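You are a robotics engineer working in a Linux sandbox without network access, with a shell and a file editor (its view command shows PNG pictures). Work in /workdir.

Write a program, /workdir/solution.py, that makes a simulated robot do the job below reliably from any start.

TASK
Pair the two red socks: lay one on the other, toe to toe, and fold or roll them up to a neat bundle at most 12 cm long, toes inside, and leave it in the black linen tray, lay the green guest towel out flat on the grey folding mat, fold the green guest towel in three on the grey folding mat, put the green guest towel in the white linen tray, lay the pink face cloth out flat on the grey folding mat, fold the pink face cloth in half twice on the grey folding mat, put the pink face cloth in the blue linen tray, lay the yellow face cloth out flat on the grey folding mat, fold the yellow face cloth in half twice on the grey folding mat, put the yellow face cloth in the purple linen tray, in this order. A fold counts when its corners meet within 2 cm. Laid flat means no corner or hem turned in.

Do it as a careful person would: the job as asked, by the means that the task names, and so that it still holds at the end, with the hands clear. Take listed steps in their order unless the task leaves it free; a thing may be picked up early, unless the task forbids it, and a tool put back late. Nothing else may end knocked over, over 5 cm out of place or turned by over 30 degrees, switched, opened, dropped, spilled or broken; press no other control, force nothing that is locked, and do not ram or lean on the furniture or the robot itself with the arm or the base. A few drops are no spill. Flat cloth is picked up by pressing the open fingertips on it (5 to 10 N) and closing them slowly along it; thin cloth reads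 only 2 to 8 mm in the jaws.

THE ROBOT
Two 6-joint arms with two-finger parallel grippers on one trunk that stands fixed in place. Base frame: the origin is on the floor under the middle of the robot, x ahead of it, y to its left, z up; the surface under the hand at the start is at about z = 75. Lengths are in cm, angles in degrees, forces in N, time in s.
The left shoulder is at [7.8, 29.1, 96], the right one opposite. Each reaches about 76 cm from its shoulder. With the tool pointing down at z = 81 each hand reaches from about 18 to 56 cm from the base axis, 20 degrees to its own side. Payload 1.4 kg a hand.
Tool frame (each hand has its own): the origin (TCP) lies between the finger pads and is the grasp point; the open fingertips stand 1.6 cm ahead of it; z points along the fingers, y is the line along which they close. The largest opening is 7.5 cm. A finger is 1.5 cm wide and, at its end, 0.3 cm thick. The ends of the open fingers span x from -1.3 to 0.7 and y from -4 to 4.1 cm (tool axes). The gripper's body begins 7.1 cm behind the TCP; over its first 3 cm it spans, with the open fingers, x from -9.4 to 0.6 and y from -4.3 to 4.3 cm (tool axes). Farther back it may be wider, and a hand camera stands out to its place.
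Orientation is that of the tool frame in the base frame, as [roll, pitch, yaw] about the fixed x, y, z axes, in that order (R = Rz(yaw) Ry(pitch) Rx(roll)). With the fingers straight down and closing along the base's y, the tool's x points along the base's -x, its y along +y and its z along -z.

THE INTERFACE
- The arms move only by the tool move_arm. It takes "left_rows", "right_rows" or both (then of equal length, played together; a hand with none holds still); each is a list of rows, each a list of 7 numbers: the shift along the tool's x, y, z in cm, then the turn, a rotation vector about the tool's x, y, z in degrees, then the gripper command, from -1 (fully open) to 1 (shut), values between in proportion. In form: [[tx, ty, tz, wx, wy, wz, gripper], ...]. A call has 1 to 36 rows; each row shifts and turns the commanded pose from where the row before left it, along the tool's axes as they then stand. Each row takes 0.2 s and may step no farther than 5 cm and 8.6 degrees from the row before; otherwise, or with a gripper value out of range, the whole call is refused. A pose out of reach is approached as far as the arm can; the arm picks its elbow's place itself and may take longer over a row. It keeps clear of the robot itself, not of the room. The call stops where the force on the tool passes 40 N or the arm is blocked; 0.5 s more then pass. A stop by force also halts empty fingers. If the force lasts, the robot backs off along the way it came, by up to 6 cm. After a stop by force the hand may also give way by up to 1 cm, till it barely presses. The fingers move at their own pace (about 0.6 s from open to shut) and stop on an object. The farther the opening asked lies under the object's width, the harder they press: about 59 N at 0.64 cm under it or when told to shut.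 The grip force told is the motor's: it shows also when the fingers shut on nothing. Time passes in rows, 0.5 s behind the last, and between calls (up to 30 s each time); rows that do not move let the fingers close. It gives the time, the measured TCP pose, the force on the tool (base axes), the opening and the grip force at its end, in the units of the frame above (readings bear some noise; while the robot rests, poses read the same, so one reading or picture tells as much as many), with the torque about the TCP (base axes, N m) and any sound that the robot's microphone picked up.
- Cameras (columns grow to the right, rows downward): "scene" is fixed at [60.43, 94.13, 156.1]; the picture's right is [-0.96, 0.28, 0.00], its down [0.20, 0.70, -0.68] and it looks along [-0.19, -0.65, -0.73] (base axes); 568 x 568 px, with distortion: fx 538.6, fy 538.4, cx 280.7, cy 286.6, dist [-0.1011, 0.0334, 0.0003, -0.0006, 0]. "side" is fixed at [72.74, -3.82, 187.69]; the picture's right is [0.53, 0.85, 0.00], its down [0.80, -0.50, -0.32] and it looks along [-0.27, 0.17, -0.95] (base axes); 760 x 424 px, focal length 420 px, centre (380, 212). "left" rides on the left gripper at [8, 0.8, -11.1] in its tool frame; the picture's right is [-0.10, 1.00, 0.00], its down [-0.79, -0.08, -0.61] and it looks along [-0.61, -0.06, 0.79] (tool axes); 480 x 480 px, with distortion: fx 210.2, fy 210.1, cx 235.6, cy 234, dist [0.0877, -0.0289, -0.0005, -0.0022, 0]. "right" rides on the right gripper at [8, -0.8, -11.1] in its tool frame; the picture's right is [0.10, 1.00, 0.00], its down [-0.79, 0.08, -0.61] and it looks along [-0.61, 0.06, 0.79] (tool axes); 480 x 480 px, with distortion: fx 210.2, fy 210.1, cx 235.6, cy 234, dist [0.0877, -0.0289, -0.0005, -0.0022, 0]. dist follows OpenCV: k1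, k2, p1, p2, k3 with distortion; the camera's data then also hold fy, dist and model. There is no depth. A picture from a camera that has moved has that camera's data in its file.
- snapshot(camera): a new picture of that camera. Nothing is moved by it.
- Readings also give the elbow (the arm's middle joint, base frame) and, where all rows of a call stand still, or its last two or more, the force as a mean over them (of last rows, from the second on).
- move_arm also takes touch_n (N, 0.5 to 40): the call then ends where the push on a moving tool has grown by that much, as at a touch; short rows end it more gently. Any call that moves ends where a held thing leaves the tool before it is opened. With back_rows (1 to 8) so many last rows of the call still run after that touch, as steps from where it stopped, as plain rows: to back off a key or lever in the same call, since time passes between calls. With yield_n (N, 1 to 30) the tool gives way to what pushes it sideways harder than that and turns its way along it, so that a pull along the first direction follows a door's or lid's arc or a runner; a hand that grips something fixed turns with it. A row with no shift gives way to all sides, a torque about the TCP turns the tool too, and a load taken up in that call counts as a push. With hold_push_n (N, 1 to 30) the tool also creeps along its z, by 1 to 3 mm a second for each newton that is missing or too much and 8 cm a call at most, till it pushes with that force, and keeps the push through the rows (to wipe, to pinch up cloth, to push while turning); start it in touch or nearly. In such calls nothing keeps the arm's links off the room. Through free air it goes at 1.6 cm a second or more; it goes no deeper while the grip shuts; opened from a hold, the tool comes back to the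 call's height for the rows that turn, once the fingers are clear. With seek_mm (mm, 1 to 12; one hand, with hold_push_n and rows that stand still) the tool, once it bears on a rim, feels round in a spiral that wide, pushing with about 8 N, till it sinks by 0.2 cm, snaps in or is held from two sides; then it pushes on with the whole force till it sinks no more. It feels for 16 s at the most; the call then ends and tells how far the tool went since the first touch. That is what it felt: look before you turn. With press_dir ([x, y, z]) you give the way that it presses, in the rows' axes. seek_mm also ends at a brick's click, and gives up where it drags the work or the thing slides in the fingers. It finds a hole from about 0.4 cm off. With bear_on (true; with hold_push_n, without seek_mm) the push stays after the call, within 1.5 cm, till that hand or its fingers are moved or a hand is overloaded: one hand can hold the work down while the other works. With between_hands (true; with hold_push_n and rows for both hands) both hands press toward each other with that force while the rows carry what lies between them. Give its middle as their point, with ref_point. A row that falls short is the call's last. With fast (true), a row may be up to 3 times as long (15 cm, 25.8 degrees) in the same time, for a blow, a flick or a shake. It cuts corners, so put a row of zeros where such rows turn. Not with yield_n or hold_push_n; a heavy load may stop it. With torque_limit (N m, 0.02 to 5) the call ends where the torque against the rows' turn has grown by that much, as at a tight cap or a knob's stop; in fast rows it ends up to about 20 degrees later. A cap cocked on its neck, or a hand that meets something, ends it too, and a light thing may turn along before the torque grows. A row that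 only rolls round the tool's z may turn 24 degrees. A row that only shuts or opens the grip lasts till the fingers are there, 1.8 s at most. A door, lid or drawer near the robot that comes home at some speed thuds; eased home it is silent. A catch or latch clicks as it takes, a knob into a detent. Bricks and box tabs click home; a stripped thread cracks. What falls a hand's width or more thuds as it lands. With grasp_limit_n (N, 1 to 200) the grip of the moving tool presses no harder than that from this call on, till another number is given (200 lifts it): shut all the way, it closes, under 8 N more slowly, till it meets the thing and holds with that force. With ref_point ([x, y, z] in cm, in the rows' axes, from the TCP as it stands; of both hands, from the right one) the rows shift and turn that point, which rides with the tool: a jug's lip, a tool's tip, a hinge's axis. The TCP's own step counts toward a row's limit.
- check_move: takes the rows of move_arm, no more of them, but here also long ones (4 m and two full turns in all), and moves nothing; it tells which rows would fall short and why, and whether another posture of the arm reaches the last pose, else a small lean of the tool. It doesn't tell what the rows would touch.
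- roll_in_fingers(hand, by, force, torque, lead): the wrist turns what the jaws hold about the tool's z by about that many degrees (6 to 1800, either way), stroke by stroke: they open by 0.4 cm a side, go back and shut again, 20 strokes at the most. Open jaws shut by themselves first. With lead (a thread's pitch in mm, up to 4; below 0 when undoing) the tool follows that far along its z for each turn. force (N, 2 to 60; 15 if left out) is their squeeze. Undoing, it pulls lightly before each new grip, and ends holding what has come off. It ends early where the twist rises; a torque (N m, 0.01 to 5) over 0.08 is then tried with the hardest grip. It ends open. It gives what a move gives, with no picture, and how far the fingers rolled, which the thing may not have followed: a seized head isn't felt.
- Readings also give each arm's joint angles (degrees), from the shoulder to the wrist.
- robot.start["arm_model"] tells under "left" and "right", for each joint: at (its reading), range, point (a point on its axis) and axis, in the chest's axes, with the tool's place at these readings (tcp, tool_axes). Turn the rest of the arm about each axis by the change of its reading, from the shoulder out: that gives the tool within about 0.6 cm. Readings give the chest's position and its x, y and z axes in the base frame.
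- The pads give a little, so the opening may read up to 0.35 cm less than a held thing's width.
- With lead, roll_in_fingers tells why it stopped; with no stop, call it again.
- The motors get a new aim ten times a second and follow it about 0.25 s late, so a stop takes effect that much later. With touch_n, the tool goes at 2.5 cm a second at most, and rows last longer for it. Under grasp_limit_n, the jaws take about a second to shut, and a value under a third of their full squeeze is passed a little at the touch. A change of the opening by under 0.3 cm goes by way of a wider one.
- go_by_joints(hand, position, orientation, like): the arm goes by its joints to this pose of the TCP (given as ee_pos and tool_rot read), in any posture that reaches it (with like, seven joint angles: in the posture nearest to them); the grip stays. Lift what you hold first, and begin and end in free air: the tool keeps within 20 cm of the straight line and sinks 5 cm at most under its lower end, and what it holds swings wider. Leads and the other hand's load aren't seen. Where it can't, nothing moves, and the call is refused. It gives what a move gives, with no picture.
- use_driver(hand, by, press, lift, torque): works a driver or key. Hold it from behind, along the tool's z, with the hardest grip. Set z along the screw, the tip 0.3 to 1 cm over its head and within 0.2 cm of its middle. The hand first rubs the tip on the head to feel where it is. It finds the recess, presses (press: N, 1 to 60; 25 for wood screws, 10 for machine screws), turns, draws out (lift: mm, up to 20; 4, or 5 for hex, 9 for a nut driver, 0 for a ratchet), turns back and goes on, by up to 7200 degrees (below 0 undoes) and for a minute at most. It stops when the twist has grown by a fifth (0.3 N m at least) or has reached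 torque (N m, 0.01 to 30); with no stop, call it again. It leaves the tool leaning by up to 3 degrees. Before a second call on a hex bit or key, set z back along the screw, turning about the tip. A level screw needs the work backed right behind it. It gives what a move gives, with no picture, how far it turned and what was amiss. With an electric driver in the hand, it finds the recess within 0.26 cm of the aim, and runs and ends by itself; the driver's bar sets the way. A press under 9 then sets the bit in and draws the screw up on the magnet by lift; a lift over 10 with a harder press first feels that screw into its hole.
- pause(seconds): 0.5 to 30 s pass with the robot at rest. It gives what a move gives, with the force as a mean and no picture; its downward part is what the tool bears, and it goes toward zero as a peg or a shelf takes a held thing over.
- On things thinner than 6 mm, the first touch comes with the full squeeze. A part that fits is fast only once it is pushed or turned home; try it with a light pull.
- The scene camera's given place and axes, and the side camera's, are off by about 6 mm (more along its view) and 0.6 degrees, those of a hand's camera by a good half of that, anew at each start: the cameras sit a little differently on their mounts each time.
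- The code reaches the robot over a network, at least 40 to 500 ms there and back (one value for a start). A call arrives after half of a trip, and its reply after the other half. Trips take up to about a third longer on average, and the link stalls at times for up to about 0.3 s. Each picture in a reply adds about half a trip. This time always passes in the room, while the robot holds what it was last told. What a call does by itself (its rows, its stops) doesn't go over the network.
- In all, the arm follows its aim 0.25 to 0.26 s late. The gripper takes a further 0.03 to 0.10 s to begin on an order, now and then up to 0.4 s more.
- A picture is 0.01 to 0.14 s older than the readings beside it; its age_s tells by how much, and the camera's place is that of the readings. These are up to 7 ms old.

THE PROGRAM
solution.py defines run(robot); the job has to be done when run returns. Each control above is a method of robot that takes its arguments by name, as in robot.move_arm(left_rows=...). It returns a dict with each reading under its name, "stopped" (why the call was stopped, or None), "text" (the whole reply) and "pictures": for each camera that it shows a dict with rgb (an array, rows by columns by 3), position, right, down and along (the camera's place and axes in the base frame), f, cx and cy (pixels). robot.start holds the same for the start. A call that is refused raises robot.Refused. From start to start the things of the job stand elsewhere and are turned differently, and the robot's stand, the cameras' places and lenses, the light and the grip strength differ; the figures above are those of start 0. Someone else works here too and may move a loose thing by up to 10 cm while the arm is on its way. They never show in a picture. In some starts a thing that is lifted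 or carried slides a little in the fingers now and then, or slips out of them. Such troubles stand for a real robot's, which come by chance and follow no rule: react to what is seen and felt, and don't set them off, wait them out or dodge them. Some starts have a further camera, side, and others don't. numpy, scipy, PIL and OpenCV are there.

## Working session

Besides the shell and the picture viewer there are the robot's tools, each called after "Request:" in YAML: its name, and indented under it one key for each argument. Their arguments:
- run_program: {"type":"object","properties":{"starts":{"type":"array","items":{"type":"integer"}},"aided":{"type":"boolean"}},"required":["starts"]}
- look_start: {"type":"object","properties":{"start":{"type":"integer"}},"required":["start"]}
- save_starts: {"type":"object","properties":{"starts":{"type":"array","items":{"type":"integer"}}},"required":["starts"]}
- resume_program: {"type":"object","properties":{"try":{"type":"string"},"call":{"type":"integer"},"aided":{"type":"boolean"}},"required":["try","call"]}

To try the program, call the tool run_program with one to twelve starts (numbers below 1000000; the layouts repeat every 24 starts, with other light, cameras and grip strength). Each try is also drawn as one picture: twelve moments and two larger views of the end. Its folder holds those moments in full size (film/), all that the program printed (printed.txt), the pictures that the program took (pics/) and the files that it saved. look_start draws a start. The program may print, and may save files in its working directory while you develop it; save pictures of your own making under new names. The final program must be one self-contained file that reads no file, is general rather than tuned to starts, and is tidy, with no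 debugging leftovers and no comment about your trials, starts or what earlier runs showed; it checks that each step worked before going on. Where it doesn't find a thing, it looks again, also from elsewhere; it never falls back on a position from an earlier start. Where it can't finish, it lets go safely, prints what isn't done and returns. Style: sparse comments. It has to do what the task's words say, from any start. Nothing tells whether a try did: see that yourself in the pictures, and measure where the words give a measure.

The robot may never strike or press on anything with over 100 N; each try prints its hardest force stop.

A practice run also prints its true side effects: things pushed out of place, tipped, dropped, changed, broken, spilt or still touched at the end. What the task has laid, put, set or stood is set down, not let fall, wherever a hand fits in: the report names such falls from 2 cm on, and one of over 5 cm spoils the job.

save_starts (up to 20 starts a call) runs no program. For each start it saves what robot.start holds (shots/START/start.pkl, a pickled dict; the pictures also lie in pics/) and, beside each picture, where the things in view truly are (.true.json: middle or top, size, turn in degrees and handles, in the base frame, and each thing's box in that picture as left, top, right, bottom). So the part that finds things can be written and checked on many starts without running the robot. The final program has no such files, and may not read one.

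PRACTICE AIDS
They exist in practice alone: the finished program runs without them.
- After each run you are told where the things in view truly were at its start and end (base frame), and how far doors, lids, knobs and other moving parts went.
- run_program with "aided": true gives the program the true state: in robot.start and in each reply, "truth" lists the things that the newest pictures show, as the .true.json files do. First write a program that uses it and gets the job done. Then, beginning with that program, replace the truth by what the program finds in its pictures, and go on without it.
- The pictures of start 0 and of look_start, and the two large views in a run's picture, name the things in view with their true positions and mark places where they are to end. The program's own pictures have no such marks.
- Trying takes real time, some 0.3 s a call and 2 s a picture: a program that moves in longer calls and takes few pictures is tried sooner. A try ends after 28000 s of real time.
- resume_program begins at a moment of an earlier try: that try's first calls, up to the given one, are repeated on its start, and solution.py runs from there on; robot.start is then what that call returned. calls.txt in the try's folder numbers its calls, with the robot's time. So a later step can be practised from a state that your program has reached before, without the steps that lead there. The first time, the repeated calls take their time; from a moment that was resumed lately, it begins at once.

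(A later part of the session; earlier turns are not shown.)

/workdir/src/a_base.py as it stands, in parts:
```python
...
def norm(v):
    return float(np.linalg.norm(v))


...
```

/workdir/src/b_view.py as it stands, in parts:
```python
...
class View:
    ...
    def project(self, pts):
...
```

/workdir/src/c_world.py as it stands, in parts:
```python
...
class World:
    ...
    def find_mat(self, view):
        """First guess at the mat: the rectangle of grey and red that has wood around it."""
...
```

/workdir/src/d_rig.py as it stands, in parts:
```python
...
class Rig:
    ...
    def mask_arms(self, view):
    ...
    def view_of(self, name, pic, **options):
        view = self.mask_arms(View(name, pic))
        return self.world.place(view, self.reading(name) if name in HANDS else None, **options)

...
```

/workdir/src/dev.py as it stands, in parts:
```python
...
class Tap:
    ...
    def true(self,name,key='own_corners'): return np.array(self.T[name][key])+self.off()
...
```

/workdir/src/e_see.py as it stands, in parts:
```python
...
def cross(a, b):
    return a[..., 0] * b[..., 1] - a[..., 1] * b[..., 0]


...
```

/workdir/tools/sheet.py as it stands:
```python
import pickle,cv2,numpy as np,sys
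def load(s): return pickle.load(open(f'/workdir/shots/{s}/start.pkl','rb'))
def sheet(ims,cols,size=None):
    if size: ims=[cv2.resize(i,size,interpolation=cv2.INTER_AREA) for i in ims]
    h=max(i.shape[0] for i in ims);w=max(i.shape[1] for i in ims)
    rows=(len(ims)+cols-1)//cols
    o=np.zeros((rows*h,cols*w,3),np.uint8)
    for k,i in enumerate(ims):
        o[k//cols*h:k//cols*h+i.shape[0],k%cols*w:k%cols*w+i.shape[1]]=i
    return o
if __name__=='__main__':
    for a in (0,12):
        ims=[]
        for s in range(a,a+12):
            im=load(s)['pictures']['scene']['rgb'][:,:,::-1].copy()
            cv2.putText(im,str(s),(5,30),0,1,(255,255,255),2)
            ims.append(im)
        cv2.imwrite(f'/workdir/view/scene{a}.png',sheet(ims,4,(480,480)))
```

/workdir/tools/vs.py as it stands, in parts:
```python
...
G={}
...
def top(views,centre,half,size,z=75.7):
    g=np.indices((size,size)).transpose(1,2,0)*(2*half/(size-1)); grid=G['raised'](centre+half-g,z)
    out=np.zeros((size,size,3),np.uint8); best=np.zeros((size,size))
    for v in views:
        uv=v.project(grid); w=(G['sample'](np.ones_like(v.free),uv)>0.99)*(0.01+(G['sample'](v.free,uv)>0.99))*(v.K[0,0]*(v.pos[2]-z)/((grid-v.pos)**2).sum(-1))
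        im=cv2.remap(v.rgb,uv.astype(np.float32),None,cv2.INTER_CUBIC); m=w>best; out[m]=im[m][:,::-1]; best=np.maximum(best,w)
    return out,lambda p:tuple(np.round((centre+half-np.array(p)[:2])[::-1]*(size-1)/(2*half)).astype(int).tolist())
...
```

```bash
cd /workdir; export OMP_NUM_THREADS=1 OPENBLAS_NUM_THREADS=1; cat > /tmp/m3.py <<'E'
import pickle,re,sys,collections,numpy as np,math
sys.path.insert(0,'/workdir/tools')
from vs import G
from scipy import optimize
qL,qR,y,ids=pickle.load(open('/tmp/armdata.pkl','rb'))
UP=G['UP']
def frames(hand,q):
    s=G['SIDE'][hand]; j=np.radians(q).T[...,None]
    az,lift,pitch=-s*j[0],j[1]+j[2]-math.pi/2,j[1]+j[2]+j[3]-math.pi/2
    out=np.concatenate([np.cos(az),np.sin(az),0*az],-1); lat=s*np.concatenate([-np.sin(az),np.cos(az),0*az],-1)
    sh=G['at'](G['arm_base'](hand),96)+2*out
    up=np.sin(j[1])*out+np.cos(j[1])*UP; el=sh+26.4*up
    f1=np.cos(lift)*out-np.sin(lift)*UP; f2=np.cos(lift)*UP+np.sin(lift)*out
    wr=el+24.5*f1+6*f2
    w1=np.cos(pitch)*out-np.sin(pitch)*UP; w2=np.cos(pitch)*UP+np.sin(pitch)*out
    p,R,_=G['forward'](hand,q)
    st=lambda *a:np.stack(a,-1)
    return [(p,R*[1,s,1]),(wr,st(w1,lat,w2)),(el,st(f1,lat,f2)),(sh,st(up,lat,np.cross(up,lat)*s))]
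B=[(0,0,2.5,0.5,2),(0,0,-2.5,0.5,2),(0,-1,3,-4,2.5),(0,-1,-3,-4,2.5),(0,-1.8,2.5,-8.6,3),(0,-1.8,-2.5,-8.6,3),(0,-6,2,-8.6,3),(0,-6,-2,-8.6,3),
 (0,-4.4,0,-13,4.2),(0,3,0,-12,2.4),(0,8,0.8,-11.5,2.9),(1,7.4,0,0,5),(1,0,0,0,5.5),(2,19,0,5,5),(2,12,0,4,5),(2,6,0,3,5.5),(2,0,0,0,6),(3,13,0,0,5.5),(3,19,0,0,5.5),(3,7,0,0,5.5)]
B=np.array(B,float); link=B[:,0].astype(int); x0=B[:,1:].ravel()
def stack(F): return np.stack([F[k][0] for k in link],1),np.stack([F[k][1] for k in link],1)
OL,RL=stack(frames('left',qL)); OR,RR=stack(frames('right',qR))
def gaps(x,sel=slice(None)):
    x=x.reshape(-1,4)
    a=OL[sel]+np.einsum('nkij,kj->nki',RL[sel],x[:,:3]); b=OR[sel]+np.einsum('nkij,kj->nki',RR[sel],x[:,:3])
    v=a[:,:,None]-b[:,None]; n=np.linalg.norm(v,axis=-1)
    return v,n,n-x[:,3,None]-x[:,3]
g0=gaps(x0)[2].min((1,2)); sel=np.flatnonzero((g0<5)|(y==1)); print(len(sel))
def fit(sel,lam=0.15):
    Y=y[sel]; W=np.where(Y==1,2.0,1.0)
    def loss(x):
        v,n,d=gaps(x,sel); m=d.min((1,2)); T=0.15
        e=np.exp(-(d-m[:,None,None])/T); Z=e.sum((1,2)); g=m-T*np.log(Z); w=e/Z[:,None,None]
        sg=np.where(Y==1,1,-1); u=sg*g/0.35
        L=np.logaddexp(0,u); Lr=6*np.log1p(L/6); dl=W*sg/0.35/(1+np.exp(-u))/(1+L/6)
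        w=w*dl[:,None,None]; u3=v/n[...,None]*w[...,None]
        gp=np.einsum('nkij,nki->kj',RL[sel],u3.sum(2))-np.einsum('nkij,nki->kj',RR[sel],u3.sum(1))
        gr=-(w.sum((0,2))+w.sum((0,1)))
        return (W*Lr).sum()+lam*((x-x0)**2).sum(),np.c_[gp,gr].ravel()+2*lam*(x-x0)
    return optimize.minimize(loss,x0,jac=True,method='L-BFGS-B',options=dict(maxiter=150)).x
def rep(x,m):
    g=gaps(x)[2].min((1,2))
    print('pos',np.percentile(g[m&(y==1)],[0,5,25,50,75,90,95,98,100]).round(1),'neg',np.percentile(g[m&(y==0)],[0,.1,.5,1,2,5]).round(1))
tr=ids[:,0]%3>0
x=fit(sel[tr[sel]]); rep(x,tr); rep(x,~tr)
x=fit(sel); rep(x,tr|True); print(np.c_[link,x.reshape(-1,4)].round(1))
E
time python3 /tmp/m3.py
```

```text
3025
pos [-3.5 -1.4 -0.9 -0.6 -0.1  0.2  0.4  0.5  1.3] neg [-4.9 -2.8 -0.3  0.1  0.5  1.2]
pos [-4.  -1.7 -1.1 -0.7 -0.2  0.2  0.4  0.5  1. ] neg [-0.9 -0.8 -0.4 -0.1  0.3  1.1]
pos [-3.6 -1.5 -0.9 -0.6 -0.2  0.2  0.4  0.7  1.3] neg [-6.3 -2.3 -0.2  0.1  0.5  1.2]
[[  0.   -0.2   2.3   0.5   1.6]
 [  0.   -0.1  -1.9   0.2   0.9]
 [  0.   -1.    3.8  -3.3   1.7]
 [  0.   -1.2  -2.4  -3.6   1.3]
 [  0.   -2.3   2.4  -9.6   1.6]
 [  0.   -1.7  -1.4  -8.7   1.2]
 [  0.   -5.    1.5  -9.    1.1]
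 [  0.   -7.8  -5.8  -7.7   0.3]
 [  0.   -5.   -0.8 -15.8   3.8]
 [  0.    2.3   0.8 -12.1   0.3]
 [  0.    9.3  -0.2 -13.1  -0.6]
 [  1.    7.5  -0.    4.5   4.3]
 [  1.    1.2  -2.7  -0.6   3.6]
 [  2.   18.1   0.4   6.    3. ]
 [  2.   13.5  -0.7   5.6   3.9]
 [  2.    5.4  -1.    3.9   5.5]
 [  2.   -0.2  -2.6   1.7   6.6]
 [  3.   12.9  -0.    1.    4.5]
 [  3.   19.4  -0.3   1.1   6.4]
 [  3.    6.4   0.4   0.7   6.6]]
real	0m28.590s
user	0m25.029s
sys	0m3.468s
```

```bash
cd /workdir; export OMP_NUM_THREADS=1 OPENBLAS_NUM_THREADS=1; cat > /tmp/m4.py <<'E'
src=open('/tmp/m3.py').read()
a=src.index('B=[('); b=src.index('B=np.array(B')
new='''B=[(0,0,2.5,0.5,1.7),(0,0,-2.5,0.5,1.7),(0,-1,3.5,-4,2),(0,-1,-3.5,-4,2),(0,-1.8,3.5,-8.6,1.7),(0,-1.8,-3.5,-8.6,1.7),(0,-7,3.5,-8.6,1.7),(0,-7,-3.5,-8.6,1.7),
 (0,-4.4,0,-13,3.5),(0,3,0,-12,2.0),(0,8,0,-11.5,2.2),(1,7.4,0,0,4),(1,7.4,0,4.5,4),(1,0,0,0,5),(2,18.4,0,4.5,4),(2,12.25,0,3,4.5),(2,6.1,0,1.5,5.5),(2,0,0,0,7),(3,19.8,0,0,6),(3,13.2,0,0,5.5),(3,6.6,0,0,5.5)]
'''
src=src[:a]+new+src[b:]
src=src.replace("np.c_[gp,gr].ravel()","np.c_[0*gp,gr*(np.arange(len(gr))>10)].ravel()").replace("np.where(Y==1,2.0,1.0)","np.where(Y==1,4.0,0.5)")
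exec(src)
E
time python3 /tmp/m4.py
```

```text
3131
pos [-4.3 -2.5 -1.8 -1.1 -0.6 -0.1  0.3  0.5  1.7] neg [-7.5 -5.6 -2.7 -2.  -1.2 -0.3]
pos [-4.2 -2.7 -1.8 -1.3 -0.7 -0.1  0.   0.1  0.6] neg [-3.4 -2.9 -2.4 -1.7 -0.9 -0.1]
pos [-4.3 -2.6 -1.7 -1.1 -0.6 -0.2  0.1  0.4  1.8] neg [-7.6 -4.9 -2.6 -1.9 -1.1 -0.2]
[[  0.    0.    2.5   0.5   1.7]
 [  0.    0.   -2.5   0.5   1.7]
 [  0.   -1.    3.5  -4.    2. ]
 [  0.   -1.   -3.5  -4.    2. ]
 [  0.   -1.8   3.5  -8.6   1.7]
 [  0.   -1.8  -3.5  -8.6   1.7]
 [  0.   -7.    3.5  -8.6   1.7]
 [  0.   -7.   -3.5  -8.6   1.7]
 [  0.   -4.4   0.  -13.    3.5]
 [  0.    3.    0.  -12.    2. ]
 [  0.    8.    0.  -11.5   2.2]
 [  1.    7.4   0.    0.    5. ]
 [  1.    7.4   0.    4.5   4.8]
 [  1.    0.    0.    0.    5.9]
 [  2.   18.4   0.    4.5   3.6]
 [  2.   12.2   0.    3.    1.9]
 [  2.    6.1   0.    1.5   4.5]
 [  2.    0.    0.    0.    7.2]
 [  3.   19.8   0.    0.    4.9]
 [  3.   13.2   0.    0.    4.5]
 [  3.    6.6   0.    0.    5.8]]
real	0m6.809s
user	0m5.618s
sys	0m1.147s
```

```bash
cd /workdir; export OMP_NUM_THREADS=1 OPENBLAS_NUM_THREADS=1
cat > /tmp/r1.py <<'E'
import json,glob,numpy as np
R=[json.loads(l) for f in sorted(glob.glob('runs/007_*/res.jsonl')) for l in open(f)]
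np.set_printoptions(precision=1,suppress=True,linewidth=200)
for r in R:
    if r['what']=='pair':
        T=np.array(r['T']); print(r['no'],'pair',r['bite'],r['opening'],r['swap'],np.linalg.norm((T[1]-T[0])[:,:2],axis=1))
for r in R:
    if r['what']=='fold':
        q=np.array(r['quad']); C=np.array(r['C'])[:,:2]; d=np.linalg.norm(C[:,None]-C,axis=-1)+np.eye(4)*99
        print(r['no'],r['name'][:5],r['step'],'two',r['two'],r['bite'],r['opening'],r['arc'],r['tilt'],r['ok'],np.linalg.norm(q-np.roll(q,1,0),axis=1),round(r['misfit'],1),d.min(1))
    if r['what']=='stow':
        q=np.array(r['quad']); sp=lambda C:np.linalg.norm(np.array(C)[:,None,:2]-np.array(C)[:,:2],axis=-1)[np.triu_indices(4,1)]
        print(r['no'],r['name'][:5],'STOW',r['mode'],r['bite'],r['opening'],np.linalg.norm(q-np.roll(q,1,0),axis=1),sp(r['C0']),sp(r['C']))
E
python3 /tmp/r1.py; python3 - <<'E'
import json
T=json.load(open('/workdir/shots/0/pics/000_scene.true.json'))
for t in T['things']: print({k:v for k,v in t.items() if k!='box'})
E
```

```text
0 pair 2.6 4.2 1 [2.9 1.1 1.3 1.2 0.5]
1 pair 2.6 4.2 1 [2.7 0.9 1.6 2.1 1.9]
12 pair 2.0 3.4 0 [2.  0.5 0.9 0.9 1. ]
13 pair 2.6 4.2 0 [2.2 1.5 0.8 1.1 0.5]
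15 pair 2.0 4.2 0 [1.3 0.4 0.9 0.6 0.8]
17 pair 2.6 3.4 0 [2.7 0.3 1.9 1.4 0.8]
2 pair 2.6 4.2 0 [3.  0.9 1.2 1.6 1.4]
4 pair 2.6 3.4 1 [3.7 1.1 1.9 2.5 2.2]
5 pair 2.6 4.2 1 [2.7 2.2 1.9 2.  2.7]
6 pair 2.6 4.2 0 [2.7 0.6 1.1 1.7 0.6]
7 pair 2.0 3.4 0 [2.3 1.1 1.  1.4 1.7]
8 pair 2.6 3.4 0 [1.7 0.9 1.5 1.6 0.4]
1 pink  0 two 1 1.6 3.8 0.45 0 True [24.3 12.2 23.9 11.9] 4.1 [0.6 0.6 2.3 2.3]
1 pink  1 two 0 1.6 3.8 0.95 30 True [24.3 12.9 24.3 11.5] 6.2 [0.6 0.6 2.1 2.1]
12 green 0 two 0 2.2 3.0 0.45 0 True [26.9 25.4 25.9 25. ] 0.6 [16.3 19.3 25.4 16.3]
12 green 1 two 0 2.2 3.8 0.7 0 True [14.7 25.4 13.8 24.9] 0.7 [9.4 8.1 8.1 9.4]
12 green STOW crease 2.0 5.0 [16.  26.1 19.5 27. ] [19.4 24.6  9.4  8.1 15.1 17.5] [25.2 22.6 15.3 18.  27.3 13.8]
13 pink  0 two 0 2.2 3.0 0.45 0 True [25.  12.2 24.  13.4] 0.4 [5.1 5.1 1.7 1.7]
13 pink  1 two 0 1.6 3.8 0.45 30 False [14.1 24.6 12.5 23.8] 0.4 [5.1 5.1 1.7 1.7]
13 pink  STOW open 2.8 5.0 [12.8 21.3 10.2 20.1] [ 5.1 24.1 23.5 24.  23.8  1.7] [ 6.6 19.7 20.  13.1 13.7  5.5]
15 green 0 two 0 1.6 3.0 0.95 30 False [25.  38.5 25.4 39.2] 0.8 [24.1 24.1 25.1 25.1]
15 green 1 two 0 2.2 3.8 0.45 0 True [24.5 19.  25.3 19.4] 0.5 [15.2  2.5  2.5 15.2]
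15 green STOW open 2.8 4.0 [29.4 25.  28.4 25. ] [24.1 24.  15.2  2.5 20.4 18.8] [23.9 22.  10.1 22.6 25.1 13.7]
15 pink  0 two 0 2.2 3.0 0.95 30 True [24.9 12.3 25.7 12.5] 0.4 [15.5 15.5  0.9  0.9]
17 green 0 two 1 1.6 3.0 0.45 0 False [28.4 11.8 28.1 13.2] 7.7 [24.1 24.1 25.1 25.1]
17 green 1 two 0 1.6 3.0 0.7 30 True [15.4 27.2 15.7 25.1] 3.0 [10.8  8.8  8.8 21.6]
5 yello 0 two 1 1.6 3.0 0.45 30 False [24.5 23.6 24.2 23.8] 0.6 [24.2 23.9 23.9 24.4]
5 yello 1 two 0 2.2 3.0 0.95 0 True [13.  23.7  9.6 23.7] 1.0 [ 1.6 13.5 13.5  1.6]
5 green 0 two 1 1.6 3.8 0.95 0 False [25.3 38.1 24.4 39.2] 0.9 [25.  25.  24.9 24.9]
5 green 1 two 0 2.2 3.8 0.7 0 True [25.  20.3 24.9 19.3] 0.8 [ 3.4 15.1 15.1  3.4]
{'name': 'linen sock', 'top': [71.2, 40.1, 75.4], 'size': [15.4, 15.4], 'yaw': 102.0}
{'name': 'red sock', 'centre': [26.3, 3.8, 75.7], 'corners': [[18.5, -8.4, 75.8], [23.2, -8.6, 75.9], [29.8, 18.6, 75.8], [24.3, 17.4, 76.0]], 'top_z': 76.5, 'own_corners': [[18.8, -8.7, 75.8], [32.4, 1.3, 75.8], [29.8, 18.6, 75.8], [24.3, 17.4, 76.0]], 'lies_open': 1.0, 'neck': [25.0, 1.2, 75.4]}
{'name': 'red sock', 'centre': [43.6, 9.7, 75.7], 'corners': [[37.3, -3.3, 75.8], [41.9, -3.0, 75.9], [45.6, 24.8, 75.8], [40.2, 23.1, 76.0]], 'top_z': 76.5, 'own_corners': [[37.6, -3.5, 75.8], [50.0, 7.9, 75.8], [45.6, 24.8, 75.8], [40.2, 23.1, 76.0]], 'lies_open': 1.0, 'neck': [42.7, 7.0, 75.4]}
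{'name': 'green guest towel', 'centre': [63.0, 19.0, 77.6], 'corners': [[54.6, 8.6, 75.4], [60.7, 6.6, 75.6], [68.6, 28.4, 76.4], [64.1, 30.1, 76.1]], 'top_z': 82.5, 'own_corners': [[64.6, 26.9, 75.3], [71.3, 18.8, 75.7], [54.6, 8.6, 75.4], [66.5, 24.7, 80.6]], 'lies_open': 0.22}
{'name': 'grey folding mat', 'top': [34.0, 7.2, 75.3], 'size': [43.0, 34.0], 'yaw': 90.0}
{'name': 'linen towel', 'top': [33.0, 38.7, 75.4], 'size': [16.6, 29.4], 'yaw': -90.0}
{'name': 'pink face cloth', 'centre': [30.8, -25.2, 77.0], 'corners': [[23.2, -33.8, 75.7], [33.9, -33.5, 76.4], [36.3, -17.5, 75.3], [24.7, -19.0, 76.2]], 'top_z': 81.1, 'own_corners': [[24.7, -19.0, 76.2], [28.1, -26.4, 75.3], [23.2, -33.8, 75.7], [28.0, -17.8, 75.8]], 'lies_open': 0.31}
{'name': 'linen pink', 'top': [26.0, 57.1, 75.4], 'size': [15.2, 15.2], 'yaw': -94.0}
{'name': 'yellow face cloth', 'centre': [63.2, -6.9, 76.8], 'corners': [[54.7, -15.9, 76.4], [55.5, -17.0, 77.1], [72.9, -8.3, 77.5], [63.8, 3.3, 75.5]], 'top_z': 80.6, 'own_corners': [[72.9, -8.3, 77.5], [67.7, -13.6, 75.3], [55.5, -17.0, 77.1], [69.3, -1.5, 75.3]], 'lies_open': 0.31}
{'name': 'linen yellow', 'top': [44.0, 56.4, 75.4], 'size': [15.2, 15.2], 'yaw': -90.0}
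{'name': 'white linen tray', 'centre': [33.0, 38.7, 76.5], 'size': [17.2, 30.0, 3.0], 'yaw': -90.0, 'tilt': 0, 'foot_top_z': [75.0, 78.0]}
```

```bash
cd /workdir; export OMP_NUM_THREADS=1 OPENBLAS_NUM_THREADS=1; grep -n "FOLD" -A22 runs/007_start1/say.txt | grep -v '!' | head -50; ls runs/007_start1/v | tail -22
```

```text
66:[#93 156/917] FOLD 0 {'bite': 1.6,'opening': 3.8,'arc': 0.45,'tilt': 0,'two': 1} 1.98 ['right','left'] [-1.0,-0.1]
67-[#95 160/925] close right [0.1,0.3] 0.009999999776482582 yaw/lean 97.99 14.0
68-[#96 160/928] close left [-3.0,-1.5] 0.05999999865889549 yaw/lean -82.01 21.0
69-[#97 162/942] down [47.0,-7.4,75.7] [-0.8,-0.6,1.6] [41.2,10.4,76.2] [-4.4,1.2,18.8]
70-[#98 165/991] shut [46.3,-7.5,75.4] [-2.3,-1.2,7.4] 0.14 52.4 [41.5,10.2,76.5] [-0.6,0.4,9.7] 1.09 49.1
71-[#99 169/1055] over [0.5,0.0,0.1] [-0.7,-1.1,1.4] 0.1 [0.6,0.1,0.4] [9.8,2.0,28.1] 1.0
72-[#106 176/1105]    true [[23.4,-13.0,75.6],[24.0,-13.2,77.0],[17.1,9.4,76.9],[18.7,11.0,75.9]] 0.51 77.6
73-[#106 176/1105] folded True [12.2,23.9,11.9,24.3] 4.15
74:[#106 176/1105] FOLD 1 {'bite': 1.6,'opening': 3.8,'arc': 0.95,'tilt': 30,'two': 0} 0.61 ['right'] [0.3,-1.0]
75-[#108 178/1111] close right [0.9,0.4] 0.019999999552965164 yaw/lean 15.87 7.0
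76-[#109 179/1127] down [23.5,11.3,76.3] [1.2,0.5,12.9]
77-[#110 186/1219] shut [23.4,11.4,76.5] [0.7,0.5,8.2] 0.86 25.1
78-[#111 190/1263] over [0.3,0.1,0.0] [-0.1,-1.6,6.7] 0.79
79-[#115 194/1302]    true [[23.5,-12.9,75.6],[24.0,-13.2,76.6],[17.2,9.6,76.7],[18.9,10.9,76.2]] 0.51 77.2
80-[#115 194/1302] folded True [12.9,24.3,11.5,24.3] 6.19
81-[#115 194/1302] STOW {'bite': 2.0,'opening': 4.0,'mode': 'open'} 0.22 ['left'] -87.0 24.3
82-[#117 197/1311] close left [0.3,0.1] 0.019999999552965164 yaw/lean 16.51 0.0
83-[#118 198/1328] down [29.6,-11.6,76.3] [2.4,-0.8,17.5]
84-[#119 201/1384] shut [29.4,-10.9,76.6] [0.4,1.7,9.5] 0.89 41.8
85-[#122 212/1548] in [0.3,-0.0,0.2] [0.7,0.3,1.7] 0.82
86-[#122 212/1548] +LINENS[:k]]:
87-                                                 ~~~~~~~~~^^^^^^^^^
88-  File "solution.py",line 1297,in linen_job
89-    f.lay_in(spots,way,depth,P['bite'])
90-    ~~~~~~~~^^^^^^^^^^^^^^^^^^^^^^^^^^^
91-  File "solution.py",line 1142,in lay_in
92-    self.let_go([h],2.0)
93-    ~~~~~~~~~~~^^^^^^^^^^
94-  File "solution.py",line 901,in let_go
95-    self.play(tracks)
96-    ~~~~~~~~~^^^^^^^^
014_pink.pkl
015_close.pkl
016_pink.pkl
017_close.pkl
018_close.pkl
019_pink.pkl
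020_close.pkl
021_close.pkl
022_pink.pkl
023_close.pkl
024_close.pkl
025_pink.pkl
026_close.pkl
027_close.pkl
028_extra.pkl
029_extra.pkl
030_pink.pkl
031_close.pkl
032_extra.pkl
033_pink.pkl
034_close.pkl
035_extra.pkl
```

```bash
cd /workdir; export OMP_NUM_THREADS=1 OPENBLAS_NUM_THREADS=1; python3 tools/vs.py 4 400 "007_start1/v/02[5-9]*" "007_start1/v/03[0-3]*"
```

```text
9
```

View /workdir/view/a.png

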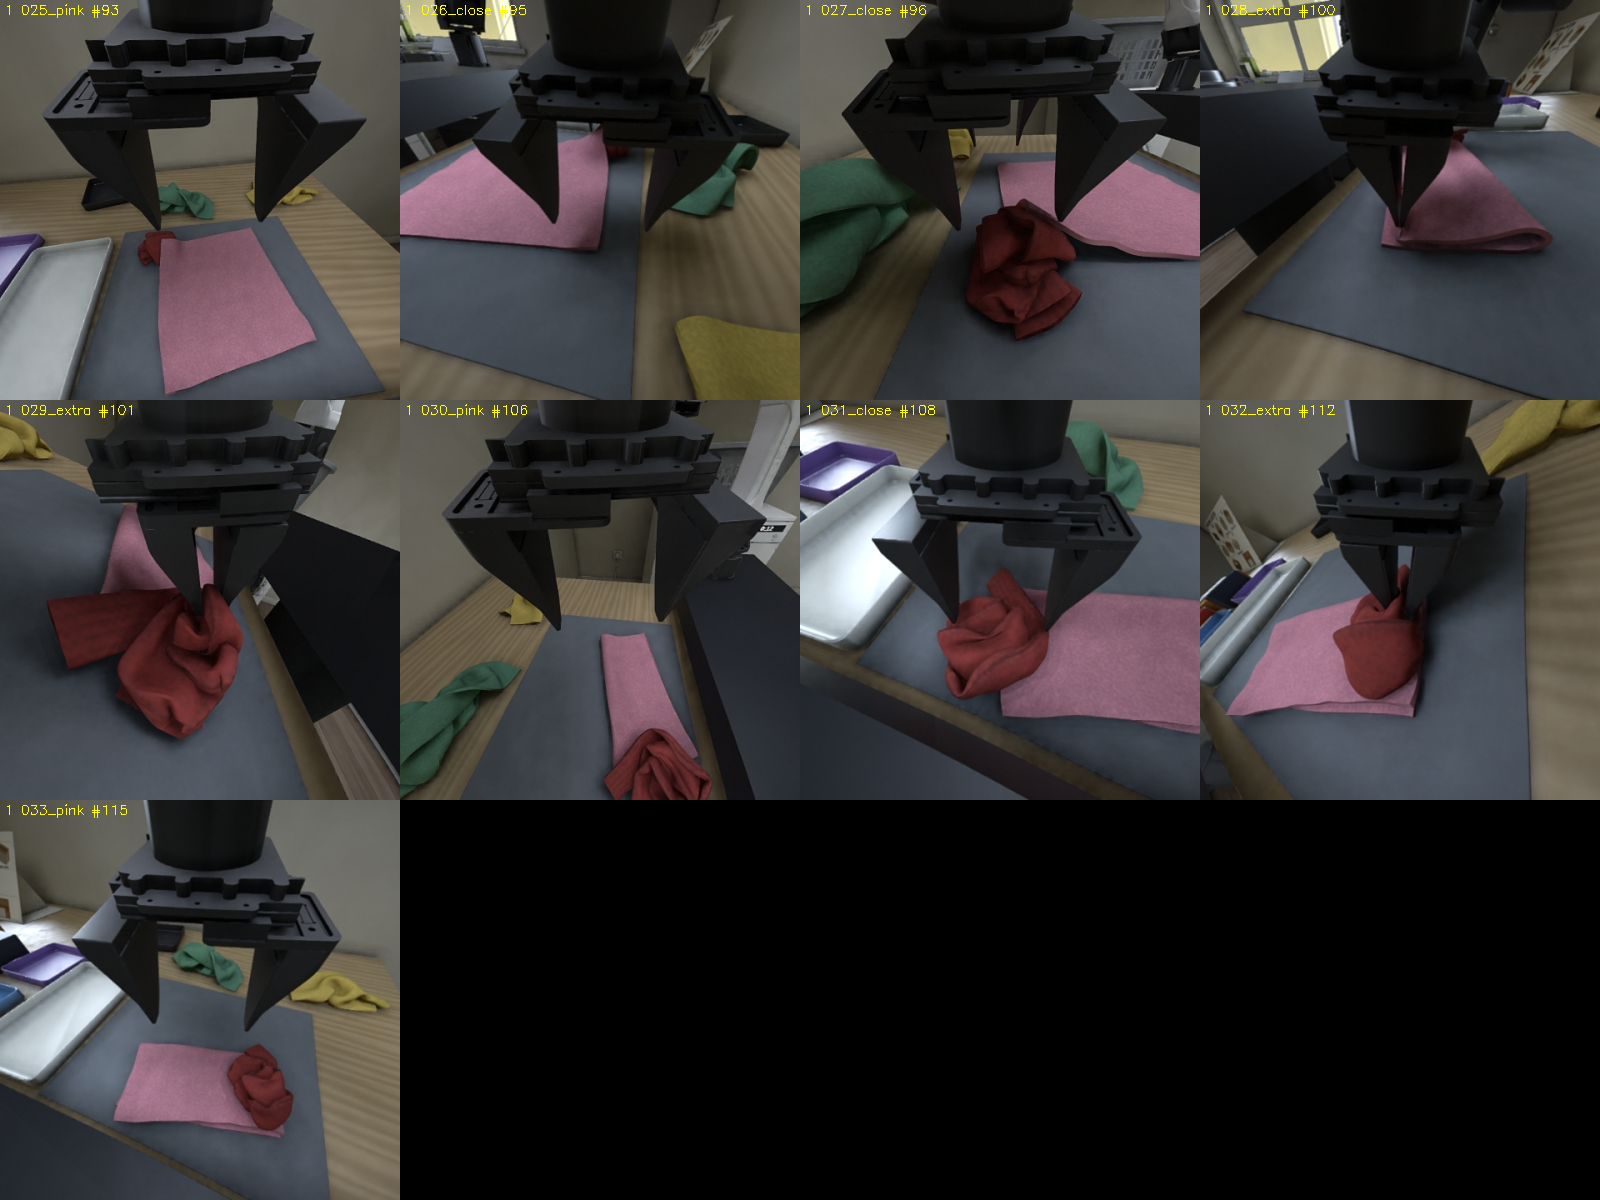

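```bash
cd /workdir; export OMP_NUM_THREADS=1 OPENBLAS_NUM_THREADS=1; cat > /tmp/t1.py <<'E'
import pickle,json,sys,numpy as np,cv2,collections
sys.path.insert(0,'/workdir/tools')
from vs import *
class Stub:
    def __init__(s,d): s.start=d
np.set_printoptions(precision=2,suppress=True,linewidth=220)
ims=[]; sizes=collections.defaultdict(set)
for s in range(0,40):
    d=pickle.load(open(f'shots/{s}/start.pkl','rb')); T={t['name']:t for t in json.load(open(f'shots/{s}/pics/000_scene.true.json'))['things']}
    for n,t in T.items():
        if 'size' in t: sizes[n].add(tuple(t['size']))
    if s%3: continue
    rig=G['Rig'](Stub(d)); rig.world.find_mat(rig.mask_arms(G['View']('scene',d['pictures']['scene'])))
    v=rig.view_of('scene',d['pictures']['scene']); m=rig.world.x[:2]
    off=m-T['grey folding mat']['top'][:2]
    def st(c,yaw,size,z):
        g=np.mgrid[-.45:.46:.05,-.45:.46:.05].reshape(2,-1).T*size@G['rot']([0,0,yaw])[:2,:2].T+c
        return G['sample'](v.ch,v.project(G['raised'](g,z)))
    mat=np.median(st(m,0,(34,43),75.3)[:,2])
    out=[]
    for n in('white','black','blue','purple'):
        t=T[n+' linen tray']; a=st(np.array(t['centre'][:2])+off,t['yaw'],t['size'][:2],77)
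        out+=[n[:3],np.median(a[:,:2],0),np.percentile(a[:,2]-mat,[5,50,95])]
    print(s,round(mat,2),*out)
    if len(ims)<8: ims.append(top([v],m+[14,36],38,400,77)[0])
print(dict(sizes))
cv2.imwrite('view/a.png',sheet(ims,4))
E
python3 /tmp/t1.py
```

```text
Traceback (most recent call last):
  File "/tmp/t1.py", line 22, in <module>
    t=T[n+' linen tray']; a=st(np.array(t['centre'][:2])+off,t['yaw'],t['size'][:2],77)
      ~^^^^^^^^^^^^^^^^^
KeyError: 'black linen tray'
```

View /workdir/view/a.png

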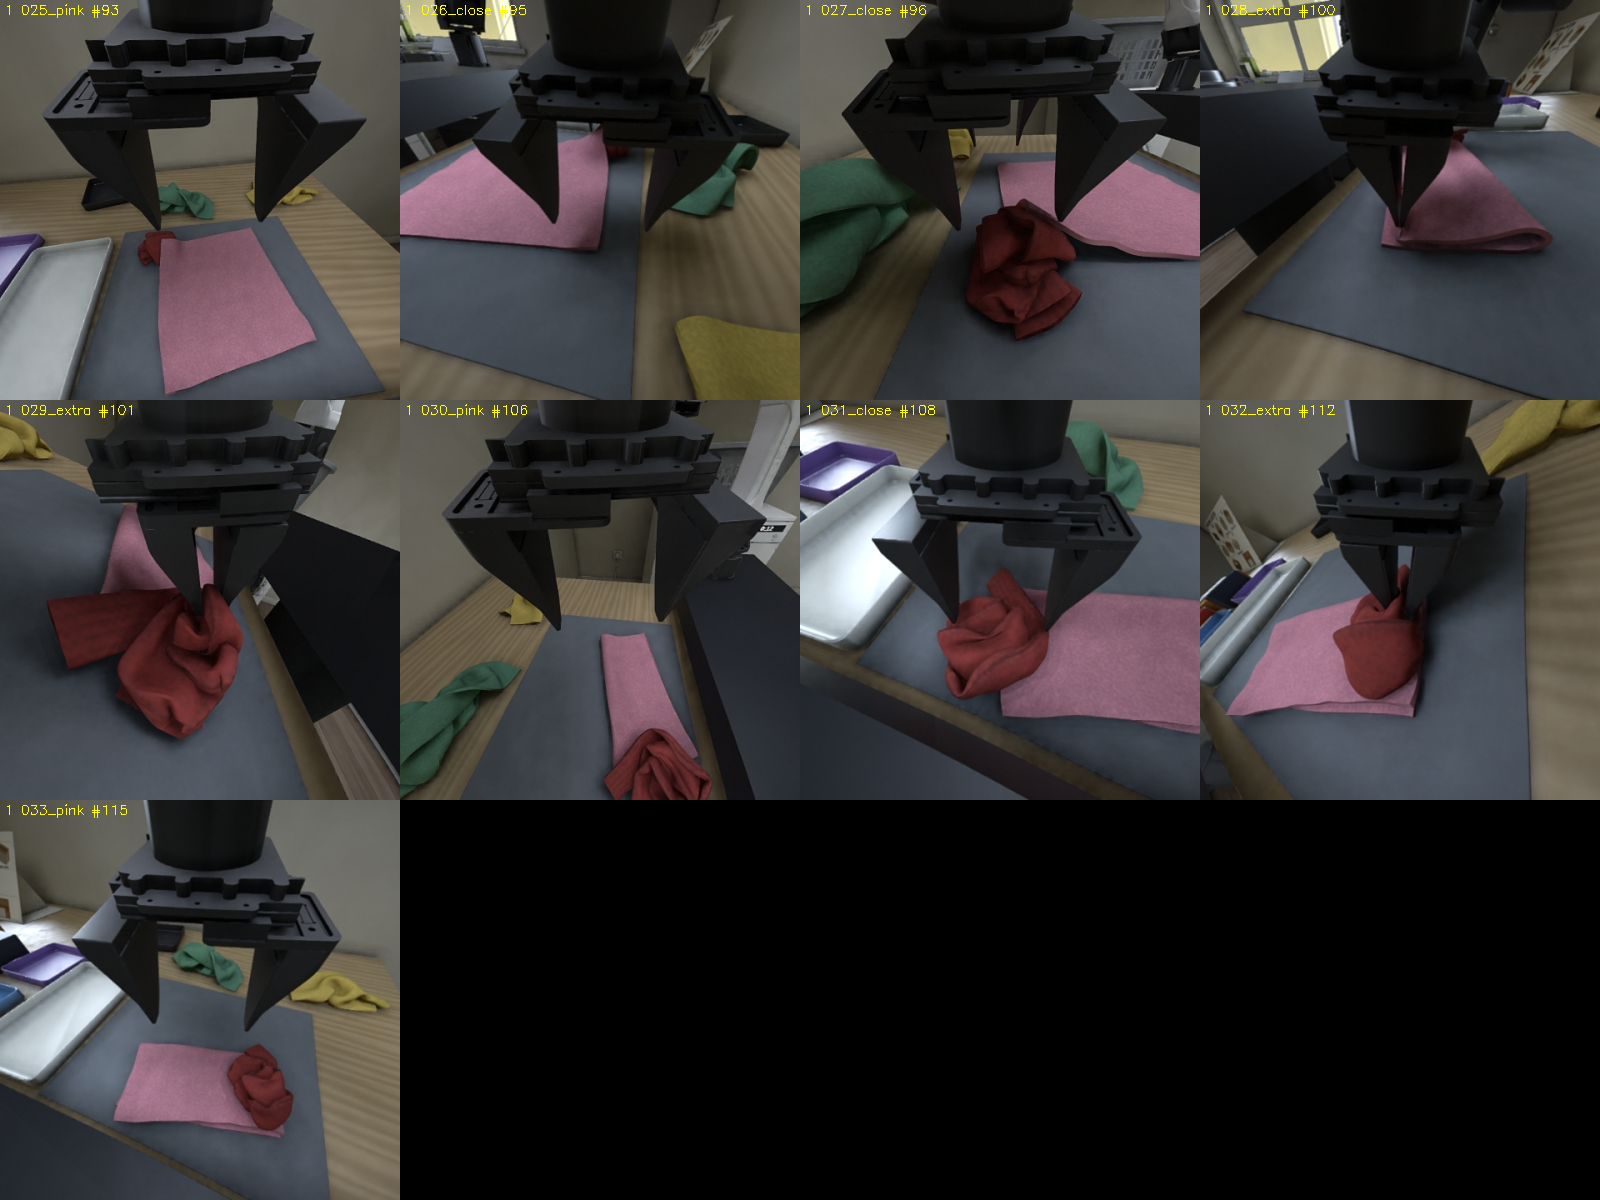

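```bash
cd /workdir; export OMP_NUM_THREADS=1 OPENBLAS_NUM_THREADS=1; sed -i "s/t=T\[n+' linen tray'\]; a=st(np.array(t\['centre'\]/t=T[dict(white='linen towel',black='linen sock',blue='linen pink',purple='linen yellow')[n]]; a=st(np.array(t['top']/" /tmp/t1.py; python3 /tmp/t1.py
```

```text
0 4.04 whi [ 0.02 -0.05] [0.17 0.8  1.04] bla [ 0.04 -0.01] [-2.15 -0.92 -0.67] blu [-0.26  0.27] [0.39 0.77 0.96] pur [0.15 0.34] [-0.83  0.31  0.43]
3 4.2 whi [ 0.02 -0.07] [-1.41  0.61  0.81] bla [ 0.04 -0.01] [-2.14 -1.01 -0.73] blu [-0.3   0.26] [-0.9   0.05  0.19] pur [0.26 0.49] [-1.07 -0.19 -0.07]
6 4.27 whi [ 0.01 -0.04] [0.38 0.74 1.09] bla [ 0.03 -0.03] [-2.09 -1.03 -0.88] blu [-0.33  0.33] [0.04 0.66 0.98] pur [0.21 0.51] [-0.47 -0.04  0.21]
9 4.25 whi [ 0.02 -0.05] [0.32 0.72 0.89] bla [ 0.01 -0.  ] [-1.95 -0.63 -0.38] blu [-0.23  0.25] [-0.02  0.38  0.54] pur [0.14 0.32] [-0.68  0.2   0.31]
12 4.22 whi [ 0.01 -0.05] [0.2  0.77 0.89] bla [ 0.03 -0.01] [-2.28 -0.64 -0.47] blu [-0.23  0.26] [0.04 0.51 0.67] pur [0.15 0.34] [-0.94  0.25  0.41]
15 4.3 whi [ 0.02 -0.07] [-0.02  0.72  0.81] bla [ 0.02 -0.01] [-2.21 -0.79 -0.63] blu [-0.23  0.23] [-0.54  0.44  0.55] pur [0.17 0.36] [-1.29  0.14  0.3 ]
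18 4.51 whi [ 0.03 -0.07] [0.17 0.71 0.85] bla [0.01 0.  ] [-2.11 -0.85 -0.63] blu [-0.24  0.23] [-0.24  0.43  0.54] pur [0.19 0.39] [-1.01  0.1   0.24]
21 4.58 whi [0.15 0.26] [-0.79 -0.01  0.32] bla [ 0.17 -0.29] [-0.26  0.02  0.09] blu [ 0.15 -0.23] [-4.58  0.28  0.45] pur [0. 0.] [-4.58 -0.28  0.89]
24 4.16 whi [ 0.02 -0.08] [-0.76  0.77  0.89] bla [ 0.02 -0.01] [-1.68 -1.01 -0.87] blu [-0.29  0.25] [-0.6   0.35  0.54] pur [0.24 0.46] [-0.4  -0.01  0.1 ]
27 4.09 whi [ 0.01 -0.04] [0.48 0.83 1.08] bla [ 0.02 -0.01] [-1.38 -0.68 -0.22] blu [-0.28  0.3 ] [0.02 0.43 0.61] pur [0.17 0.38] [-0.49  0.12  0.25]
30 4.19 whi [ 0.02 -0.06] [0.43 0.75 0.96] bla [0.01 0.01] [-2.19 -0.8  -0.43] blu [-0.26  0.26] [0.19 0.48 0.67] pur [0.15 0.32] [-0.76  0.25  0.37]
33 4.21 whi [ 0.02 -0.07] [0.35 0.74 0.99] bla [ 0.01 -0.01] [-2.39 -0.79 -0.45] blu [-0.28  0.26] [0.17 0.45 0.6 ] pur [0.21 0.41] [-0.54 -0.    0.21]
36 4.22 whi [ 0.01 -0.02] [0.61 1.01 1.19] bla [ 0.02 -0.02] [-1.77 -0.57 -0.34] blu [-0.27  0.3 ] [0.31 0.81 1.  ] pur [0.16 0.39] [-0.12  0.34  0.51]
39 4.24 whi [ 0.02 -0.06] [0.06 0.74 0.83] bla [ 0.02 -0.  ] [-2.16 -0.58 -0.34] blu [-0.26  0.3 ] [0.1  0.47 0.64] pur [0.16 0.35] [-1.28  0.21  0.34]
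{'linen sock': {(15.4, 15.4)}, 'grey folding mat': {(43.0, 34.0)}, 'linen towel': {(16.6, 29.4)}, 'linen pink': {(15.2, 15.2)}, 'linen yellow': {(15.2, 15.2)}, 'white linen tray': {(17.2, 30.0, 3.0)}, 'purple linen tray': {(15.8, 15.8, 3.0)}, 'blue linen tray': {(15.8, 15.8, 3.0)}, 'black linen tray': {(16.0, 16.0, 3.0)}, 'address label': {(7.6, 11.4, 0.0)}}
```

View /workdir/view/a.png

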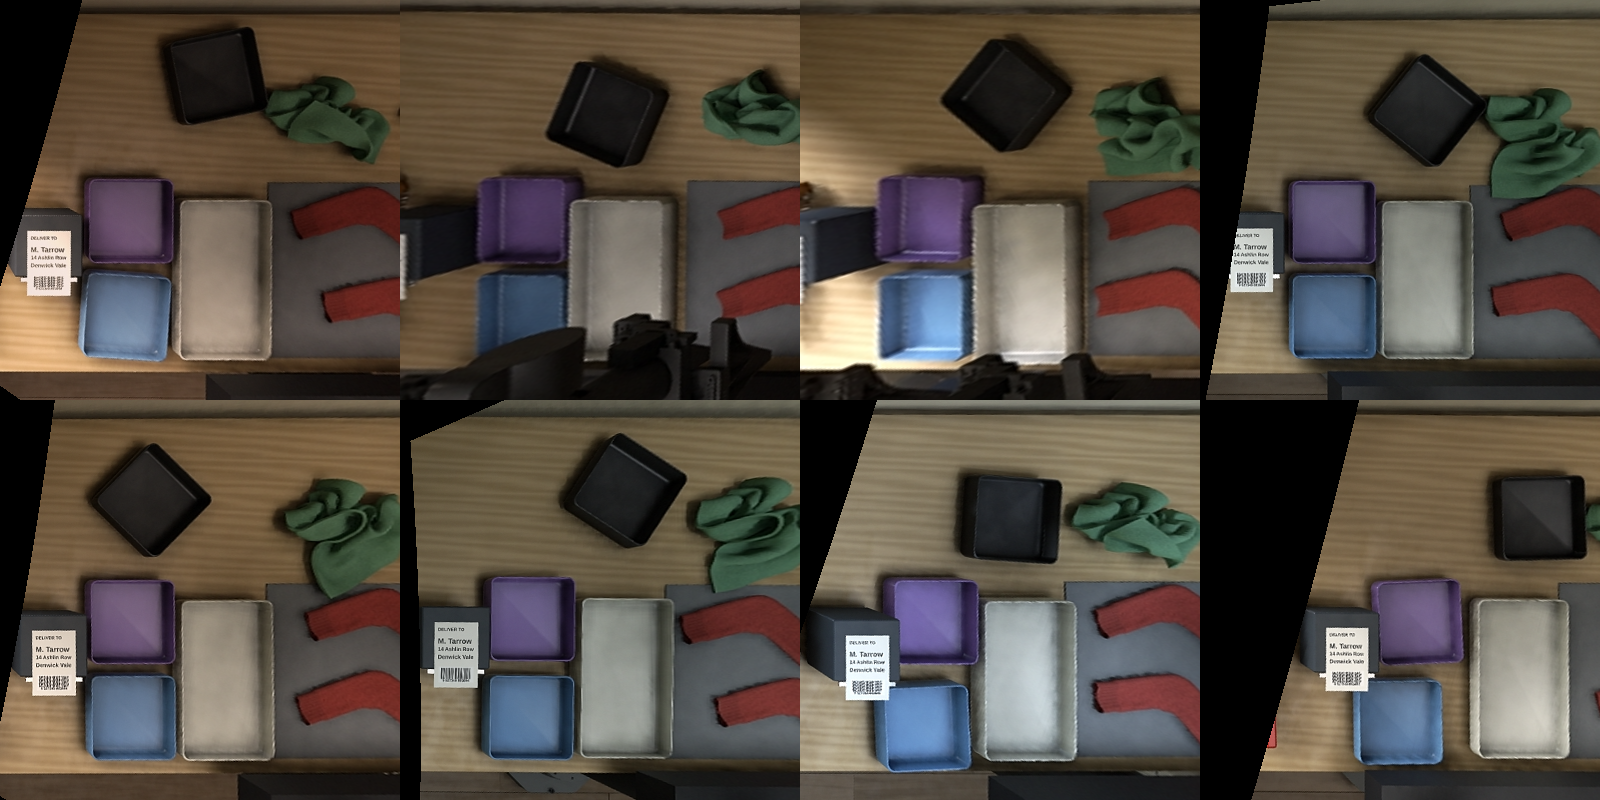

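```bash
cd /workdir; export OMP_NUM_THREADS=1 OPENBLAS_NUM_THREADS=1; cat > /tmp/t2.py <<'E'
import pickle,json,sys,numpy as np,cv2,collections
sys.path.insert(0,'/workdir/tools')
from vs import *
class Stub:
    def __init__(s,d): s.start=d
np.set_printoptions(precision=1,suppress=True,linewidth=220)
ims=[]
for s in range(0,40):
    d=pickle.load(open(f'shots/{s}/start.pkl','rb')); T={t['name']:t for t in json.load(open(f'shots/{s}/pics/000_scene.true.json'))['things']}
    rig=G['Rig'](Stub(d)); ok=rig.world.find_mat(rig.mask_arms(G['View']('scene',d['pictures']['scene'])))
    t=np.r_[T['grey folding mat']['top'][:2],G['wrap'](T['grey folding mat']['yaw']-90,180)]; e0=rig.world.x[:3]-t
    v=rig.view_of('scene',d['pictures']['scene']); e1=rig.world.x[:3]-t
    if np.abs(e0).max()>2.5 or not ok: print(s,ok,e0,e1,v.edges,rig.world.cast['scene']*100); ims.append(v.rgb[:,:,::-1])
cv2.imwrite('view/a.png',sheet(ims[:6],3))
E
python3 /tmp/t2.py
```

```text
6 True [-0.5 -0.7  4. ] [-0.6 -0.  -0.1] [18 16 30 25] [ 3.7 -6. ]
8 True [ 0.  -2.7  0. ] [-0.1 -2.  -0.1] [ 2 22 22 23] [-1.7 -3.5]
9 True [ 0.5  3.8 -4. ] [-0.5 -1.3 -0.5] [ 2 17 16 13] [-3.5 -0.3]
19 True [1.  2.8 0. ] [ 0.   0.5 -0.1] [ 4 28 23 30] [ 2.8 -1.7]
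20 True [ 0.5 17.3  0. ] [ 0.2 17.9  1.4] [23 28  0 13] [-5.3  6.3]
21 True [-0.5 18.3  0. ] [-1.9 17.2 -0.2] [24 29  0 16] [ 0.4 -2.4]
22 True [ 1.  18.3  0. ] [ 1.5 17.9 -1.2] [17 26  0 16] [ 2.  -6.3]
25 True [0.5 2.8 0. ] [-0.1  0.   0.2] [ 2 25 30 30] [ 4.6 -7. ]
28 True [ 0.5  2.3 -4. ] [-0.  -0.2 -0.1] [ 2 17 18 12] [ 2.1 -4.3]
29 True [-3.  11.3  0. ] [-2.3  1.5 -0.2] [ 1 16 18 22] [ 1.3 -1.3]
30 True [-1.  -3.2  0. ] [-0.7 -0.5 -0.3] [ 3 24 27 26] [-9.9 10.6]
31 True [ 0.5 -0.7 -4. ] [ 0.1 -0.9 -0.5] [ 2 13 22 13] [ 5.1 -4.9]
37 True [ 0.5 14.3  0. ] [ 0.3 14.2  3.9] [ 3  1  0 30] [ 0.3 -2.9]
39 True [0.  2.8 0. ] [-0.2  1.   0.1] [ 2 25 30 22] [ 3.3 -1.9]
```

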